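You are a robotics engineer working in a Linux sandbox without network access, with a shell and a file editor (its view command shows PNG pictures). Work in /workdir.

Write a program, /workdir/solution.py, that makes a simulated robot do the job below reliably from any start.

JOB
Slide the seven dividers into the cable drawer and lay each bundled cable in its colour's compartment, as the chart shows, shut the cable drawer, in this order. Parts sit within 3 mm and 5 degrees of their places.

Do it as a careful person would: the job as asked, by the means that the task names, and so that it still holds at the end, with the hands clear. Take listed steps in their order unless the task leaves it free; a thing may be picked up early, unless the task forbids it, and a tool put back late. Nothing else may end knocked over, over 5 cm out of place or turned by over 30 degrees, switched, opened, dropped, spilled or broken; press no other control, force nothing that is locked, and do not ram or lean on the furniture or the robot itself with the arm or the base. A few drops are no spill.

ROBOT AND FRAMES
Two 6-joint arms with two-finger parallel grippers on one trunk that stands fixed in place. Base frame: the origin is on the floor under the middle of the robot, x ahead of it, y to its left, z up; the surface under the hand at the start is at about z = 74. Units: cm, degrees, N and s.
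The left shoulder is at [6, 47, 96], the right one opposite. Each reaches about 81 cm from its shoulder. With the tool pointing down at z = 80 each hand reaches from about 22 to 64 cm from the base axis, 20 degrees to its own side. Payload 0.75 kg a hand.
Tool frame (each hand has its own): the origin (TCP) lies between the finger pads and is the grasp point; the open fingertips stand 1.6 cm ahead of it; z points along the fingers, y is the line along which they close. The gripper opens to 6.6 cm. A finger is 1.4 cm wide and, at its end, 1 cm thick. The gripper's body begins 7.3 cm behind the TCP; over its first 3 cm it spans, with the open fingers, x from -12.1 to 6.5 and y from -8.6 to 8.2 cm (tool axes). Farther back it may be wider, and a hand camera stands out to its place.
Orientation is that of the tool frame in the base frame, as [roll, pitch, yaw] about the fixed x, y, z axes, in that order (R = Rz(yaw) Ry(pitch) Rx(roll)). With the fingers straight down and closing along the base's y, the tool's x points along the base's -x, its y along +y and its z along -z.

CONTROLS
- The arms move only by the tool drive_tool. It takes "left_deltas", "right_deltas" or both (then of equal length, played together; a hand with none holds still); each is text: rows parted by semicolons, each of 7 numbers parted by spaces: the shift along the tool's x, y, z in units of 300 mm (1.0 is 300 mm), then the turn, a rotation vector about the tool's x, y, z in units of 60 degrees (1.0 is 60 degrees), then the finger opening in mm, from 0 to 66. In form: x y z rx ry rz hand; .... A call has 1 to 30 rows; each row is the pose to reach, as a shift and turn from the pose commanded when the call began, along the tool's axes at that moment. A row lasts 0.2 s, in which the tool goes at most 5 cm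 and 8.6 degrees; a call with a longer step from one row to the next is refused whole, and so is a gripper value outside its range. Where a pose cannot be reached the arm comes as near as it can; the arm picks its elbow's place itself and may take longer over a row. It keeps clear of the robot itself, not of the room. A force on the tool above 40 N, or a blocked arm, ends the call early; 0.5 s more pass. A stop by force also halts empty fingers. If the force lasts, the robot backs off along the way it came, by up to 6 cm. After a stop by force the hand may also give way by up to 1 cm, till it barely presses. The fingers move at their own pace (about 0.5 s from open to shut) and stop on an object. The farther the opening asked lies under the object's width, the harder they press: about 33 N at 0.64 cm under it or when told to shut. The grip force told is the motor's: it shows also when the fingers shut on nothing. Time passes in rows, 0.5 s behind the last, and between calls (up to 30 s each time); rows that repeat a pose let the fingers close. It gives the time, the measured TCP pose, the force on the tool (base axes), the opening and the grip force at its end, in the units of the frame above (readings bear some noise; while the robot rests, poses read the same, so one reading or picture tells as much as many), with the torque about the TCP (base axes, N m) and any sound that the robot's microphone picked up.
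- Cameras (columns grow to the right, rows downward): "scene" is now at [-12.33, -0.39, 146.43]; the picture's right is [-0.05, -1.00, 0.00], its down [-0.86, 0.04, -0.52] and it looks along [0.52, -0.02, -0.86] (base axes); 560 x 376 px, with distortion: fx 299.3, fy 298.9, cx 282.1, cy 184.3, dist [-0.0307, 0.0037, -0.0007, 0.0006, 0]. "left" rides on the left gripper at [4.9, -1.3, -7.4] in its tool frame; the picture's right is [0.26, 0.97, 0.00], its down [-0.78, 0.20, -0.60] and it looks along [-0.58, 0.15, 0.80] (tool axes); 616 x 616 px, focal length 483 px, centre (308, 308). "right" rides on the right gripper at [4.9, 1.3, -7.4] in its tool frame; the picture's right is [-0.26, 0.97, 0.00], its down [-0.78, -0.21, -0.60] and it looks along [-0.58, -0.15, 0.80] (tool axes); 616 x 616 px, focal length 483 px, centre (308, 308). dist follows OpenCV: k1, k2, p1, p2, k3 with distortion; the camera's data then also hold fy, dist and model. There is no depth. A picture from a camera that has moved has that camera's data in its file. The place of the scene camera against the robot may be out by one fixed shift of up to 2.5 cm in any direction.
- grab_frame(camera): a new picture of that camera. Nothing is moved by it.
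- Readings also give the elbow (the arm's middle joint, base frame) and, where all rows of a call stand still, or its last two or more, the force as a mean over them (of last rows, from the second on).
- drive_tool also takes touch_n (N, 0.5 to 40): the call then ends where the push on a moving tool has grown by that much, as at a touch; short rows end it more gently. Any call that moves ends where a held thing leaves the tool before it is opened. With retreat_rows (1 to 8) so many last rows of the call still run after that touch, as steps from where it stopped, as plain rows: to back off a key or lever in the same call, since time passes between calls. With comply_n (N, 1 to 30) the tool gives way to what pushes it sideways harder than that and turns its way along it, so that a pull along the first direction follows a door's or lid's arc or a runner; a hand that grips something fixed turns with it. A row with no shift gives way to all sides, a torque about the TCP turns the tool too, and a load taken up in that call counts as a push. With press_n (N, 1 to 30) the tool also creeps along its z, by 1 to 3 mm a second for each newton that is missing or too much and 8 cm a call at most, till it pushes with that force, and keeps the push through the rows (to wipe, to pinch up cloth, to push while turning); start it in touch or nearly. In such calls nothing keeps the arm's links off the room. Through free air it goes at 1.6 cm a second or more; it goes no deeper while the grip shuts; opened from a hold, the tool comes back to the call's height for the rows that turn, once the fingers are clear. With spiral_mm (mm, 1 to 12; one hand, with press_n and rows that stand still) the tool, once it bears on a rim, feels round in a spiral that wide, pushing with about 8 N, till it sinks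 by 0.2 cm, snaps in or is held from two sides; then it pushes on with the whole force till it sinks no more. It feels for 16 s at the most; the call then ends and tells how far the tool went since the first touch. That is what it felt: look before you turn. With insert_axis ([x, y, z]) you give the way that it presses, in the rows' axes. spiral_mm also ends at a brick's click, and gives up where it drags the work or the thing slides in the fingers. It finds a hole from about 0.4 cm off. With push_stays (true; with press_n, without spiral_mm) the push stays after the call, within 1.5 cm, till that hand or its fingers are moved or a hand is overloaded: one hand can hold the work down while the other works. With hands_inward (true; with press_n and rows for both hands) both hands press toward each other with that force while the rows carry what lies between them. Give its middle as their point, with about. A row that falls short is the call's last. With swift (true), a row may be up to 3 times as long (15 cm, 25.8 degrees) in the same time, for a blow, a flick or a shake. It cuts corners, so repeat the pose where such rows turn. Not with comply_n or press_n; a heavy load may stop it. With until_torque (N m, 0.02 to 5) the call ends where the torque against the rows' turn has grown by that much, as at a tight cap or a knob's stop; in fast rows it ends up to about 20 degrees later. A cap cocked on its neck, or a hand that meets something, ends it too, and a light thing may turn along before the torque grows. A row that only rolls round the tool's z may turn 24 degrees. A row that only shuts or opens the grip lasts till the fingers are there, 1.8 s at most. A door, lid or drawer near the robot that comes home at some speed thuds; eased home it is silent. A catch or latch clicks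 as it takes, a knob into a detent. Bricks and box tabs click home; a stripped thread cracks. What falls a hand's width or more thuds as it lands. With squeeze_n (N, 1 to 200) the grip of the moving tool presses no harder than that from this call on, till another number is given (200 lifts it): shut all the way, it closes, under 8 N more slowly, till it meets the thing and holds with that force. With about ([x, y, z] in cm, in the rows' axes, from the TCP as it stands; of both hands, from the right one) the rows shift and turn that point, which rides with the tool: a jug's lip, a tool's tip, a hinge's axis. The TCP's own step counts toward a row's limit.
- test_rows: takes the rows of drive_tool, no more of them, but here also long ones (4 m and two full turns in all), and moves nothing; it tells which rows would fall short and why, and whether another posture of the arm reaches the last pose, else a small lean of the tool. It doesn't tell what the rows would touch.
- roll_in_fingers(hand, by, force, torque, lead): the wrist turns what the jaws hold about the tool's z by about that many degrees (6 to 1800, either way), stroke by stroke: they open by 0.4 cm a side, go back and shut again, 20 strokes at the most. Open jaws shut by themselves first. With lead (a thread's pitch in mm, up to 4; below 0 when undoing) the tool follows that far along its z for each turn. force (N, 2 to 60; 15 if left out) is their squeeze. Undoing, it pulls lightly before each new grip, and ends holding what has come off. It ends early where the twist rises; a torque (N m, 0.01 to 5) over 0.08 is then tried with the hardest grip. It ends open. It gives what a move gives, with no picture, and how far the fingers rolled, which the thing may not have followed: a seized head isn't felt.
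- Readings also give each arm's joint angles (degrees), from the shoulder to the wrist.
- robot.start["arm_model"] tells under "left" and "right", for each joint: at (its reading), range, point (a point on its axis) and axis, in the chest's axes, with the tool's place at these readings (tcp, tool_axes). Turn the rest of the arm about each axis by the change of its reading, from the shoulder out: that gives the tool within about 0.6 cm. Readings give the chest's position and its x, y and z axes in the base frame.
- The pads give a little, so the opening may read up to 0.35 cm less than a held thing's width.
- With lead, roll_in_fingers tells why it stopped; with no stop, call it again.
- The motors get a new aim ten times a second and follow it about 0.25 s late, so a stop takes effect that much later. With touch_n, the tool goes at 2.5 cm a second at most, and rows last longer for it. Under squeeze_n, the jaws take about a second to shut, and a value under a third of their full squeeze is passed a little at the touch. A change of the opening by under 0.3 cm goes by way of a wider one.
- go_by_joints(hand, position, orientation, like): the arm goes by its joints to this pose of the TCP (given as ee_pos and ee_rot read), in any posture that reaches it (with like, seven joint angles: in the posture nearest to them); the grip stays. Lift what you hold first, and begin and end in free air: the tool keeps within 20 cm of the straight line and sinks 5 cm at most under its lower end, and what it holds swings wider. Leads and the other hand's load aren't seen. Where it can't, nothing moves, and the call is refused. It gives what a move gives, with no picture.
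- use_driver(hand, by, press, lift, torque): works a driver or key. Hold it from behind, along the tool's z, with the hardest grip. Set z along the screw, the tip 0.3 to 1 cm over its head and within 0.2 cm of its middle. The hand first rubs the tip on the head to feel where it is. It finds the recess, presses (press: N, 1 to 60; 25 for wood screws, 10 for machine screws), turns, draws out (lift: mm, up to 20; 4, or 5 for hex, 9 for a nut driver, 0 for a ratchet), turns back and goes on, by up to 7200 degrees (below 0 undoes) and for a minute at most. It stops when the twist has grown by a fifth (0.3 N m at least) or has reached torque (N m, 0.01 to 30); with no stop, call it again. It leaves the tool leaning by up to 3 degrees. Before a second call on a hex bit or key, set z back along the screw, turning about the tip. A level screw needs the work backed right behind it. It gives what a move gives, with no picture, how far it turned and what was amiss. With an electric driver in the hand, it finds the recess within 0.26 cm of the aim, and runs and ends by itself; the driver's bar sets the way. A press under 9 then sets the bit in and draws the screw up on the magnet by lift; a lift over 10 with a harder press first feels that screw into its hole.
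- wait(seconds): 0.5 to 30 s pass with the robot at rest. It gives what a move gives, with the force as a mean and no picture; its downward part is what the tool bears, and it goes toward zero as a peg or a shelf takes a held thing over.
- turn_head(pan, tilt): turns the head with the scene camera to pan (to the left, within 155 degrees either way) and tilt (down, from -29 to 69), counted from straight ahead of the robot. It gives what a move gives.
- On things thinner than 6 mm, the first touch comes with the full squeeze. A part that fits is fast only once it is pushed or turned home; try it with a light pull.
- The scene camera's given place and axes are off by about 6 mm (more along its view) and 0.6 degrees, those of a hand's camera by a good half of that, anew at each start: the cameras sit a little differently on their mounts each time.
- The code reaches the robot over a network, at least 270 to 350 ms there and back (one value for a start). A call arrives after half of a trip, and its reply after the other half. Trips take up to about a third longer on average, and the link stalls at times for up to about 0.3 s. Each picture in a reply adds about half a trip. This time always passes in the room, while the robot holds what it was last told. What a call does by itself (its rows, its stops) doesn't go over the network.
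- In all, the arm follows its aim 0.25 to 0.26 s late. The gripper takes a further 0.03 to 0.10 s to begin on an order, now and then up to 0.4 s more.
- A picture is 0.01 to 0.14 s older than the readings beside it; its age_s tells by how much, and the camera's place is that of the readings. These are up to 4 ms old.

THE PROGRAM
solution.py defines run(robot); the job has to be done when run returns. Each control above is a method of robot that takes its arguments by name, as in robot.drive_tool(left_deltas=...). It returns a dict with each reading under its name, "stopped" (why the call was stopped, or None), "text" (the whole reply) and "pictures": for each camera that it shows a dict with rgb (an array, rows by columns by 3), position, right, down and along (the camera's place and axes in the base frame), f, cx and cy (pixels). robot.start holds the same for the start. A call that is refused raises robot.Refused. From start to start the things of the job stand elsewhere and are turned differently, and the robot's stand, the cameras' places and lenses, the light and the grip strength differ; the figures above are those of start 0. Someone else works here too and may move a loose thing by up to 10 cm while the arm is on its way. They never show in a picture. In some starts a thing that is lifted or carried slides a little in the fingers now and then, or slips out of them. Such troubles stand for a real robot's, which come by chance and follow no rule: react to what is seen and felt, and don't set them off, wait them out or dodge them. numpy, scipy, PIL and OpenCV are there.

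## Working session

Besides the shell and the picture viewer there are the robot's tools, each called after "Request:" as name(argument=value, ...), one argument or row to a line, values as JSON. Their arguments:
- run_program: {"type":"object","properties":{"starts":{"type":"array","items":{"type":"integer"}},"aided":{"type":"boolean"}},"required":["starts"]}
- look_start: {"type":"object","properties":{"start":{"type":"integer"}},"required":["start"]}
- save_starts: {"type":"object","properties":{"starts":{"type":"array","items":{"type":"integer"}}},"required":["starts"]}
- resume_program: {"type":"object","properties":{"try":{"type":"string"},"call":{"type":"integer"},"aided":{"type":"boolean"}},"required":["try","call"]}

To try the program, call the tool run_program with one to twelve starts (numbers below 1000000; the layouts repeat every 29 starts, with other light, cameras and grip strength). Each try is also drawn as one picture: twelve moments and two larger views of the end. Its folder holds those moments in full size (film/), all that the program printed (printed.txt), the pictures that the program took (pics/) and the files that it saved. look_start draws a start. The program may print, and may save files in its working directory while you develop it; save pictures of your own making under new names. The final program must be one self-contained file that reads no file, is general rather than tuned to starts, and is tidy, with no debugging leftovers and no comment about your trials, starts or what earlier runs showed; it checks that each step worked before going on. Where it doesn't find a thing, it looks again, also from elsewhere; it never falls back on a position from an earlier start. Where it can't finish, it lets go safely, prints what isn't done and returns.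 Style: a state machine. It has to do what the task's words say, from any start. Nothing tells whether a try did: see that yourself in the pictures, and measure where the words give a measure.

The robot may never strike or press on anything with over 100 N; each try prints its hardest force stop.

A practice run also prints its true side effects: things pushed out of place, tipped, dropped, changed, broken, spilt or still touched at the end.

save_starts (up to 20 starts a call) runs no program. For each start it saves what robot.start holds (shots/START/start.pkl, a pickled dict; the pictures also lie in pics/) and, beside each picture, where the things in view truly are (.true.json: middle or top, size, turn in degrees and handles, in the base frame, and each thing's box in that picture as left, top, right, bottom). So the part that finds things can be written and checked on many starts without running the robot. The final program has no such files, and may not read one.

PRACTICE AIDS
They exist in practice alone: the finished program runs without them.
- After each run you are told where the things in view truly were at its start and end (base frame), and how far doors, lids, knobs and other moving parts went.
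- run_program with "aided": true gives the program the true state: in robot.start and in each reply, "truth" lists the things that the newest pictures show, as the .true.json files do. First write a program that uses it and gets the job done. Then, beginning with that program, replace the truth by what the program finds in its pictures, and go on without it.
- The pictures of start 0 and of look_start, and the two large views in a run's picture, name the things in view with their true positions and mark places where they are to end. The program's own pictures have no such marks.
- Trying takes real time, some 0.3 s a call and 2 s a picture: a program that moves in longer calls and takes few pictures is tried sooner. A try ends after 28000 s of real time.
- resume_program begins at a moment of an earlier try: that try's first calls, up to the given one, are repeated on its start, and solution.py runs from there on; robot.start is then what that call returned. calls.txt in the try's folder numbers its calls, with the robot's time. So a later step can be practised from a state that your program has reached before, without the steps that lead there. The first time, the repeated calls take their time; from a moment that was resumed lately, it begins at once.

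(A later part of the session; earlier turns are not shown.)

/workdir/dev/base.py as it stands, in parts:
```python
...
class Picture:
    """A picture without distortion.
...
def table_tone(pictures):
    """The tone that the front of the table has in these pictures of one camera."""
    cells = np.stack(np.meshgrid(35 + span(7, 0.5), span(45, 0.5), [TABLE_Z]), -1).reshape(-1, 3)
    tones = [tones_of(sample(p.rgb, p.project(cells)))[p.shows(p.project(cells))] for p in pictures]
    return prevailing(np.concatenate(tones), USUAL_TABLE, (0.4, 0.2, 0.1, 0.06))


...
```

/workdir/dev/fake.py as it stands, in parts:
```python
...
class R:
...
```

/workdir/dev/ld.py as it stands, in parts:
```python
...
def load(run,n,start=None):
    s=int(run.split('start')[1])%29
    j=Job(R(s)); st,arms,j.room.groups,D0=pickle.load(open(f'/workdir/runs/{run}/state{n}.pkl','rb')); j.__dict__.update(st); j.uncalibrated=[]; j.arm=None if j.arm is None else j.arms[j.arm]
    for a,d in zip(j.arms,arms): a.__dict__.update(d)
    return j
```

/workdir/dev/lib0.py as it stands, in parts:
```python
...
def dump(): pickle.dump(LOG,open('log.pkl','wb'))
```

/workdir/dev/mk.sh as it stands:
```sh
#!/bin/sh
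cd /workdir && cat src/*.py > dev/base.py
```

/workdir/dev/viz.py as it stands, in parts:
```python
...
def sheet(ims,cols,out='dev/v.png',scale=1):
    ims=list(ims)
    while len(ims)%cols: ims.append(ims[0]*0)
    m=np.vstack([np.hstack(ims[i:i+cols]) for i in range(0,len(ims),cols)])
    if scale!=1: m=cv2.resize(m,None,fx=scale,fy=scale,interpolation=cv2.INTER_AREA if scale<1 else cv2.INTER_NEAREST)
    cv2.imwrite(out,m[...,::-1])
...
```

Request:
run_program(
  starts=[1062,1071,1077,1089,1094,131,1003,1005,1009,1011,1012,1014],
)

```text
start 1062: the program ran to its end; ended at 985 s after 433 calls; force stops 0; side effects: none; picture: runs/038_start1062/film.png
truly, at the start (base frame, cm): divider middle [34.4, -27.3, 76.6], turned -82.0 degrees; divider middle [34.9, -30.4, 76.6], turned -82.0 degrees; divider middle [35.3, -33.5, 76.6], turned -82.0 degrees; divider middle [35.7, -36.5, 76.6], turned -82.0 degrees; divider middle [36.2, -39.6, 76.6], turned -82.0 degrees; divider middle [36.6, -42.7, 76.6], turned -82.0 degrees; divider middle [37.0, -45.7, 76.6], turned -82.0 degrees; bundled cable middle [37.2, -5.2, 75.1], turned -170.0 degrees; bundled cable middle [32.9, -20.9, 75.1], turned -4.0 degrees; bundled cable middle [37.5, 17.9, 75.1], turned -119.0 degrees; bundled cable middle [38.4, -12.0, 75.1], turned 178.0 degrees; bundled cable middle [28.9, 10.7, 75.1], turned -80.0 degrees; bundled cable middle [31.0, 45.7, 75.1], turned 107.0 degrees; bundled cable middle [34.3, 30.7, 75.1], turned -123.0 degrees; bundled cable middle [38.8, 3.9, 75.1], turned 29.0 degrees; cable drawer middle [53.4, -6.5, 77.1], slid to 17.0 (shut 0.0, open 17.0)
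truly, at the end (base frame, cm): bundled cable middle [72.2, -22.1, 76.9], turned -177.0 degrees; cable drawer middle [70.4, -6.5, 77.1], slid to -0.0 (shut 0.0, open 17.0); slotted block middle [35.7, -36.0, 74.9], turned -83.0 degrees; gadget plug middle [44.4, 64.7, 74.4], turned -90.0 degrees
truly, parts that move: cable drawer slides from 0 (shut) to 170 (open) mm: 170 at the start, -0 to 170 on the way, -0 at the end
Done.

start 1071: the program ran to its end; ended at 952 s after 447 calls; force stops 0; side effects: none; picture: runs/038_start1071/film.png
truly, at the start (base frame, cm): divider middle [41.7, -36.4, 76.6], turned -73.0 degrees; divider middle [42.6, -39.4, 76.6], turned -73.0 degrees; divider middle [43.5, -42.3, 76.6], turned -73.0 degrees; divider middle [44.4, -45.3, 76.6], turned -73.0 degrees; divider middle [45.3, -48.3, 76.6], turned -73.0 degrees; divider middle [46.2, -51.2, 76.6], turned -73.0 degrees; divider middle [47.1, -54.2, 76.6], turned -73.0 degrees; bundled cable middle [38.5, 6.4, 75.1], turned -6.0 degrees; bundled cable middle [40.5, -29.7, 75.1], turned -170.0 degrees; bundled cable middle [44.2, 40.4, 75.1], turned -87.0 degrees; bundled cable middle [39.5, -21.2, 75.1], turned 141.0 degrees; bundled cable middle [29.9, 1.7, 75.1], turned -92.0 degrees; bundled cable middle [37.0, 15.7, 75.1], turned 20.0 degrees; bundled cable middle [37.7, -10.2, 75.1], turned -26.0 degrees; bundled cable middle [59.7, 20.0, 75.1], turned 42.0 degrees; cable drawer middle [58.4, -11.5, 77.1], slid to 17.0 (shut 0.0, open 17.0)
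truly, at the end (base frame, cm): bundled cable middle [76.8, -32.3, 76.9], turned -2.0 degrees; cable drawer middle [75.4, -11.5, 77.1], slid to -0.0 (shut 0.0, open 17.0); slotted block middle [44.4, -44.9, 74.9], turned -77.0 degrees; gadget plug middle [49.5, 59.6, 74.4], turned -90.0 degrees
truly, parts that move: cable drawer slides from 0 (shut) to 170 (open) mm: 170 at the start, -0 to 170 on the way, -0 at the end
Done.

start 1077: the program ran to its end; ended at 1066 s after 478 calls; force stops 0; side effects: none; picture: runs/038_start1077/film.png
truly, at the start (base frame, cm): divider middle [36.8, -29.1, 76.6], turned -83.0 degrees; divider middle [37.2, -32.2, 76.6], turned -83.0 degrees; divider middle [37.6, -35.2, 76.6], turned -83.0 degrees; divider middle [37.9, -38.3, 76.6], turned -83.0 degrees; divider middle [38.3, -41.4, 76.6], turned -83.0 degrees; divider middle [38.7, -44.5, 76.6], turned -83.0 degrees; divider middle [39.0, -47.6, 76.6], turned -83.0 degrees; bundled cable middle [44.4, -12.8, 75.1], turned 176.0 degrees; bundled cable middle [49.3, -25.7, 75.1], turned 94.0 degrees; bundled cable middle [45.3, 37.5, 75.1], turned -130.0 degrees; bundled cable middle [36.5, -21.9, 75.1], turned 172.0 degrees; bundled cable middle [38.4, 12.3, 75.1], turned 44.0 degrees; bundled cable middle [35.3, 24.0, 75.1], turned -1.0 degrees; bundled cable middle [38.8, -4.4, 75.1], turned -163.0 degrees; bundled cable middle [49.5, 7.6, 75.1], turned 91.0 degrees; cable drawer middle [58.4, -11.5, 77.1], slid to 17.0 (shut 0.0, open 17.0)
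truly, at the end (base frame, cm): divider middle [77.1, 6.5, 77.8], turned -90.0 degrees; divider middle [77.3, 0.5, 77.8], turned 90.0 degrees; bundled cable middle [77.0, -32.3, 76.9], turned 180.0 degrees; cable drawer middle [75.4, -11.5, 77.1], slid to -0.0 (shut 0.0, open 17.0); slotted block middle [37.9, -37.8, 74.9], turned -85.0 degrees; gadget plug middle [49.5, 59.6, 74.4], turned -90.0 degrees
truly, parts that move: cable drawer slides from 0 (shut) to 170 (open) mm: 170 at the start, -0 to 170 on the way, -0 at the end
Done.

start 1089: the program ran to its end; ended at 1017 s after 453 calls; force stops 0; side effects: none; picture: runs/038_start1089/film.png
truly, at the start (base frame, cm): divider middle [33.5, -21.6, 76.6], turned -75.0 degrees; divider middle [34.4, -24.6, 76.6], turned -75.0 degrees; divider middle [35.2, -27.6, 76.6], turned -75.0 degrees; divider middle [36.0, -30.6, 76.6], turned -75.0 degrees; divider middle [36.8, -33.6, 76.6], turned -75.0 degrees; divider middle [37.6, -36.6, 76.6], turned -75.0 degrees; divider middle [38.4, -39.6, 76.6], turned -75.0 degrees; bundled cable middle [32.8, -6.7, 75.1], turned -168.0 degrees; bundled cable middle [29.5, 4.4, 75.1], turned -58.0 degrees; bundled cable middle [34.1, 30.4, 75.1], turned 147.0 degrees; bundled cable middle [40.2, -14.4, 75.1], turned 174.0 degrees; bundled cable middle [41.2, 13.1, 75.1], turned 48.0 degrees; bundled cable middle [29.7, 16.9, 75.1], turned -100.0 degrees; bundled cable middle [43.6, -4.3, 75.1], turned -105.0 degrees; bundled cable middle [40.8, 43.2, 75.1], turned 122.0 degrees; cable drawer middle [53.4, -6.5, 77.1], slid to 17.0 (shut 0.0, open 17.0)
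truly, at the end (base frame, cm): bundled cable middle [71.6, -27.6, 76.9], turned -2.0 degrees; cable drawer middle [70.4, -6.5, 77.1], slid to -0.0 (shut 0.0, open 17.0); slotted block middle [36.0, -30.8, 74.9], turned -76.0 degrees; gadget plug middle [44.5, 64.7, 74.4], turned -90.0 degrees
truly, parts that move: cable drawer slides from 0 (shut) to 170 (open) mm: 170 at the start, -0 to 170 on the way, -0 at the end
Done.

start 1094: the program ran to its end; ended at 848 s after 367 calls; force stops 0; side effects: none; picture: runs/038_start1094/film.png
truly, at the start (base frame, cm): divider middle [32.7, -26.9, 76.6], turned -81.0 degrees; divider middle [33.2, -29.9, 76.6], turned -81.0 degrees; divider middle [33.6, -33.0, 76.6], turned -81.0 degrees; divider middle [34.1, -36.1, 76.6], turned -81.0 degrees; divider middle [34.6, -39.1, 76.6], turned -81.0 degrees; divider middle [35.0, -42.2, 76.6], turned -81.0 degrees; divider middle [35.5, -45.3, 76.6], turned -81.0 degrees; bundled cable middle [26.8, -3.4, 75.1], turned -85.0 degrees; bundled cable middle [40.1, -52.1, 75.1], turned -4.0 degrees; bundled cable middle [49.4, 27.1, 75.1], turned 125.0 degrees; bundled cable middle [37.1, -14.8, 75.1], turned -179.0 degrees; bundled cable middle [38.8, 11.8, 75.1], turned -64.0 degrees; bundled cable middle [35.9, 38.9, 75.1], turned -78.0 degrees; bundled cable middle [38.1, -3.1, 75.1], turned 158.0 degrees; bundled cable middle [37.6, 24.3, 75.1], turned -163.0 degrees; cable drawer middle [53.4, -6.5, 77.1], slid to 17.0 (shut 0.0, open 17.0)
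truly, at the end (base frame, cm): divider middle [55.1, 11.5, 77.8], turned -90.0 degrees; divider middle [55.1, -0.5, 77.8], turned -90.0 degrees; divider middle [55.2, -6.5, 77.8], turned -90.0 degrees; divider middle [55.2, 5.5, 77.8], turned -90.0 degrees; divider middle [55.1, -12.5, 77.8], turned -90.0 degrees; divider middle [55.1, -18.5, 77.8], turned -90.0 degrees; divider middle [35.3, -44.9, 76.6], turned -83.0 degrees; bundled cable middle [26.8, -3.4, 75.1], turned -85.0 degrees; bundled cable middle [40.1, -52.1, 75.1], turned -4.0 degrees; bundled cable middle [49.4, 27.1, 75.1], turned 125.0 degrees; bundled cable middle [37.1, -14.8, 75.1], turned -179.0 degrees; bundled cable middle [38.8, 11.8, 75.1], turned -64.0 degrees; bundled cable middle [35.9, 38.9, 75.1], turned -78.0 degrees; bundled cable middle [38.1, -3.1, 75.1], turned 158.0 degrees; bundled cable middle [37.6, 24.3, 75.1], turned -163.0 degrees; cable drawer middle [53.4, -6.5, 77.1], slid to 17.0 (shut 0.0, open 17.0)
truly, parts that move: cable drawer slides from 0 (shut) to 170 (open) mm: 170 at the start, 170 to 170 on the way, 170 at the end
take_divider: the rack is not where it was
take_divider: the rack is not where it was
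take_divider: the rack is not where it was
take_divider: the rack is not where it was
take_divider: the rack is not where it was
take_divider: the rack is not where it was
take_divider: the rack is not where it was
take_divider: the rack is not where it was
take_divider: the rack is not where it was
take_divider: the rack is not where it was
take_divider: the rack is not where it was
take_divider: the rack is not where it was
take_divider: the rack is not where it was
take_divider: the rack is not where it was
take_divider: the rack is not where it was
take_divider: the rack is not where it was
take_divider: the rack is not where it was
take_divider: the rack is not where it was
Not done: the divider of groove 7, the white cable, the grey cable, the black cable, the blue cable, the green cable, the yellow cable, the pink cable, the red cable, shutting the drawer

start 131: the program ran to its end; ended at 986 s after 453 calls; force stops 0; side effects: none; picture: runs/038_start131/film.png
truly, at the start (base frame, cm): divider middle [33.3, -8.2, 76.6], turned -64.0 degrees; divider middle [34.7, -10.9, 76.6], turned -64.0 degrees; divider middle [36.1, -13.7, 76.6], turned -64.0 degrees; divider middle [37.4, -16.5, 76.6], turned -64.0 degrees; divider middle [38.8, -19.3, 76.6], turned -64.0 degrees; divider middle [40.2, -22.1, 76.6], turned -64.0 degrees; divider middle [41.6, -24.8, 76.6], turned -64.0 degrees; bundled cable middle [32.7, 15.2, 75.1], turned -170.0 degrees; bundled cable middle [39.5, 1.6, 75.1], turned 8.0 degrees; bundled cable middle [47.5, 57.4, 75.1], turned 19.0 degrees; bundled cable middle [36.9, 7.7, 75.1], turned 170.0 degrees; bundled cable middle [30.7, 27.2, 75.1], turned 180.0 degrees; bundled cable middle [45.0, 45.4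, 75.1], turned 3.0 degrees; bundled cable middle [33.6, 20.5, 75.1], turned 180.0 degrees; bundled cable middle [39.7, 35.8, 75.1], turned 4.0 degrees; cable drawer middle [53.4, 13.5, 77.1], slid to 17.0 (shut 0.0, open 17.0)
truly, at the end (base frame, cm): divider middle [72.2, 31.5, 77.8], turned 90.0 degrees; bundled cable middle [72.2, 34.2, 76.9], turned -176.0 degrees; bundled cable middle [72.2, -7.4, 76.9], turned 2.0 degrees; cable drawer middle [70.4, 13.5, 77.1], slid to -0.0 (shut 0.0, open 17.0); slotted block middle [37.5, -16.8, 74.9], turned -63.0 degrees
truly, parts that move: cable drawer slides from 0 (shut) to 170 (open) mm: 170 at the start, -0 to 170 on the way, -0 at the end
Done.

start 1003: the program ran to its end; ended at 1000 s after 447 calls; force stops 0; side effects: none; picture: runs/038_start1003/film.png
truly, at the start (base frame, cm): divider middle [40.4, -32.1, 76.6], turned -116.0 degrees; divider middle [39.0, -34.9, 76.6], turned -116.0 degrees; divider middle [37.7, -37.6, 76.6], turned -116.0 degrees; divider middle [36.3, -40.4, 76.6], turned -116.0 degrees; divider middle [35.0, -43.2, 76.6], turned -116.0 degrees; divider middle [33.7, -46.0, 76.6], turned -116.0 degrees; divider middle [32.3, -48.8, 76.6], turned -116.0 degrees; bundled cable middle [40.5, -5.7, 75.1], turned -178.0 degrees; bundled cable middle [37.0, -20.6, 75.1], turned -150.0 degrees; bundled cable middle [32.6, 39.0, 75.1], turned -86.0 degrees; bundled cable middle [31.6, -11.3, 75.1], turned -9.0 degrees; bundled cable middle [38.1, 40.7, 75.1], turned 89.0 degrees; bundled cable middle [30.8, 10.1, 75.1], turned 114.0 degrees; bundled cable middle [31.8, 1.2, 75.1], turned 176.0 degrees; bundled cable middle [41.2, 10.1, 75.1], turned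 -56.0 degrees; cable drawer middle [53.4, -6.5, 77.1], slid to 17.0 (shut 0.0, open 17.0)
truly, at the end (base frame, cm): 
truly, parts that move: cable drawer slides from 0 (shut) to 170 (open) mm: 170 at the start, 4.8 to 170 on the way, 4.8 at the end
Done.

start 1005: the program ran to its end; ended at 1138 s after 488 calls; force stops 0; side effects: none; picture: runs/038_start1005/film.png
truly, at the start (base frame, cm): divider middle [38.6, -17.7, 76.6], turned -102.0 degrees; divider middle [38.0, -20.8, 76.6], turned -102.0 degrees; divider middle [37.4, -23.8, 76.6], turned -102.0 degrees; divider middle [36.7, -26.9, 76.6], turned -102.0 degrees; divider middle [36.1, -29.9, 76.6], turned -102.0 degrees; divider middle [35.5, -32.9, 76.6], turned -102.0 degrees; divider middle [34.9, -36.0, 76.6], turned -102.0 degrees; bundled cable middle [32.5, 6.0, 75.1], turned 22.0 degrees; bundled cable middle [40.9, -11.2, 75.1], turned -168.0 degrees; bundled cable middle [33.7, 46.4, 75.1], turned 180.0 degrees; bundled cable middle [40.0, -1.3, 75.1], turned 169.0 degrees; bundled cable middle [30.4, 22.3, 75.1], turned -166.0 degrees; bundled cable middle [40.0, 36.6, 75.1], turned -133.0 degrees; bundled cable middle [30.2, 13.6, 75.1], turned 165.0 degrees; bundled cable middle [29.1, 32.1, 75.1], turned -128.0 degrees; cable drawer middle [53.4, 3.5, 77.1], slid to 17.0 (shut 0.0, open 17.0)
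truly, at the end (base frame, cm): bundled cable middle [72.1, -17.6, 76.9], turned -2.0 degrees; cable drawer middle [70.4, 3.5, 77.1], slid to -0.0 (shut 0.0, open 17.0); slotted block middle [36.7, -26.7, 74.9], turned -102.0 degrees
truly, parts that move: cable drawer slides from 0 (shut) to 170 (open) mm: 170 at the start, -0 to 170 on the way, -0 at the end
carry_divider: the right hand lost what it held
Done.

start 1009: the program ran to its end; ended at 1127 s after 504 calls; force stops 0; side effects: none; picture: runs/038_start1009/film.png
truly, at the start (base frame, cm): divider middle [37.7, -18.7, 76.6], turned -74.0 degrees; divider middle [38.5, -21.7, 76.6], turned -74.0 degrees; divider middle [39.4, -24.7, 76.6], turned -74.0 degrees; divider middle [40.2, -27.6, 76.6], turned -74.0 degrees; divider middle [41.1, -30.6, 76.6], turned -74.0 degrees; divider middle [41.9, -33.6, 76.6], turned -74.0 degrees; divider middle [42.8, -36.6, 76.6], turned -74.0 degrees; bundled cable middle [33.1, 7.8, 75.1], turned 177.0 degrees; bundled cable middle [33.9, -9.3, 75.1], turned -4.0 degrees; bundled cable middle [32.8, 42.5, 75.1], turned -162.0 degrees; bundled cable middle [33.5, -1.3, 75.1], turned -173.0 degrees; bundled cable middle [32.2, 16.4, 75.1], turned 152.0 degrees; bundled cable middle [43.2, 52.4, 75.1], turned 171.0 degrees; bundled cable middle [43.3, 10.0, 75.1], turned -71.0 degrees; bundled cable middle [38.3, 30.1, 75.1], turned -167.0 degrees; cable drawer middle [53.4, 3.5, 77.1], slid to 17.0 (shut 0.0, open 17.0)
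truly, at the end (base frame, cm): 
truly, parts that move: cable drawer slides from 0 (shut) to 170 (open) mm: 170 at the start, 27.3 to 170 on the way, 27.3 at the end
Done.

start 1011: the program ran to its end; ended at 1084 s after 495 calls; force stops 0; side effects: none; picture: runs/038_start1011/film.png
truly, at the start (base frame, cm): divider middle [35.4, -29.4, 76.6], turned -81.0 degrees; divider middle [35.9, -32.5, 76.6], turned -81.0 degrees; divider middle [36.4, -35.5, 76.6], turned -81.0 degrees; divider middle [36.8, -38.6, 76.6], turned -81.0 degrees; divider middle [37.3, -41.7, 76.6], turned -81.0 degrees; divider middle [37.8, -44.7, 76.6], turned -81.0 degrees; divider middle [38.2, -47.8, 76.6], turned -81.0 degrees; bundled cable middle [33.8, -6.9, 75.1], turned 27.0 degrees; bundled cable middle [38.3, -22.1, 75.1], turned 20.0 degrees; bundled cable middle [47.8, 27.2, 75.1], turned -175.0 degrees; bundled cable middle [33.8, -13.9, 75.1], turned -177.0 degrees; bundled cable middle [42.3, 34.2, 75.1], turned 5.0 degrees; bundled cable middle [27.1, 33.1, 75.1], turned -104.0 degrees; bundled cable middle [29.0, 11.7, 75.1], turned -134.0 degrees; bundled cable middle [40.7, 10.9, 75.1], turned 32.0 degrees; cable drawer middle [53.4, -6.5, 77.1], slid to 17.0 (shut 0.0, open 17.0)
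truly, at the end (base frame, cm): divider middle [72.1, -6.5, 77.8], turned -90.0 degrees; divider middle [72.2, -12.5, 77.8], turned -90.0 degrees; bundled cable middle [72.0, -15.6, 76.9], turned -2.0 degrees; cable drawer middle [70.4, -6.5, 77.1], slid to -0.0 (shut 0.0, open 17.0); slotted block middle [36.8, -38.7, 74.9], turned -83.0 degrees; gadget plug middle [44.5, 64.7, 74.4], turned -90.0 degrees
truly, parts that move: cable drawer slides from 0 (shut) to 170 (open) mm: 170 at the start, -0 to 170 on the way, -0 at the end
hand_over: the right hand lost what it held
Done.

start 1012: the program ran to its end; ended at 1173 s after 495 calls; force stops 0; side effects: none; picture: runs/038_start1012/film.png
truly, at the start (base frame, cm): divider middle [34.1, -19.8, 76.6], turned -83.0 degrees; divider middle [34.5, -22.9, 76.6], turned -83.0 degrees; divider middle [34.9, -26.0, 76.6], turned -83.0 degrees; divider middle [35.3, -29.1, 76.6], turned -83.0 degrees; divider middle [35.7, -32.1, 76.6], turned -83.0 degrees; divider middle [36.1, -35.2, 76.6], turned -83.0 degrees; divider middle [36.5, -38.3, 76.6], turned -83.0 degrees; bundled cable middle [40.6, 6.6, 75.1], turned 157.0 degrees; bundled cable middle [29.8, -9.1, 75.1], turned 79.0 degrees; bundled cable middle [37.8, 50.7, 75.1], turned -22.0 degrees; bundled cable middle [38.9, -7.4, 75.1], turned -45.0 degrees; bundled cable middle [40.8, 16.8, 75.1], turned 85.0 degrees; bundled cable middle [36.3, 35.3, 75.1], turned -30.0 degrees; bundled cable middle [30.2, 15.6, 75.1], turned -64.0 degrees; bundled cable middle [33.6, 27.5, 75.1], turned 170.0 degrees; cable drawer middle [53.4, 3.5, 77.1], slid to 17.0 (shut 0.0, open 17.0)
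truly, at the end (base frame, cm): bundled cable middle [71.9, -17.4, 76.9], turned -1.0 degrees; cable drawer middle [70.4, 3.5, 77.1], slid to -0.0 (shut 0.0, open 17.0); slotted block middle [35.3, -28.8, 74.9], turned -83.0 degrees
truly, parts that move: cable drawer slides from 0 (shut) to 170 (open) mm: 170 at the start, -0 to 170 on the way, -0 at the end
Done.

start 1014: the program ran to its end; ended at 925 s after 434 calls; force stops 0; side effects: none; picture: runs/038_start1014/film.png
truly, at the start (base frame, cm): divider middle [36.5, -32.7, 76.6], turned -68.0 degrees; divider middle [37.7, -35.6, 76.6], turned -68.0 degrees; divider middle [38.9, -38.5, 76.6], turned -68.0 degrees; divider middle [40.1, -41.3, 76.6], turned -68.0 degrees; divider middle [41.2, -44.2, 76.6], turned -68.0 degrees; divider middle [42.4, -47.1, 76.6], turned -68.0 degrees; divider middle [43.6, -49.9, 76.6], turned -68.0 degrees; bundled cable middle [36.4, -9.5, 75.1], turned 170.0 degrees; bundled cable middle [40.5, -24.0, 75.1], turned -32.0 degrees; bundled cable middle [31.6, 39.0, 75.1], turned 165.0 degrees; bundled cable middle [30.3, -20.5, 75.1], turned 67.0 degrees; bundled cable middle [33.4, 26.7, 75.1], turned -108.0 degrees; bundled cable middle [49.3, 26.1, 75.1], turned 19.0 degrees; bundled cable middle [31.8, 0.3, 75.1], turned -180.0 degrees; bundled cable middle [39.2, 9.1, 75.1], turned -158.0 degrees; cable drawer middle [53.4, -6.5, 77.1], slid to 17.0 (shut 0.0, open 17.0)
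truly, at the end (base frame, cm): bundled cable middle [72.0, -15.4, 76.9], turned 3.0 degrees; cable drawer middle [70.4, -6.5, 77.1], slid to -0.0 (shut 0.0, open 17.0); slotted block middle [40.0, -41.1, 74.9], turned -70.0 degrees; gadget plug middle [44.5, 64.7, 74.4], turned -90.0 degrees
truly, parts that move: cable drawer slides from 0 (shut) to 170 (open) mm: 170 at the start, -0 to 170 on the way, -0 at the end
Done.
```

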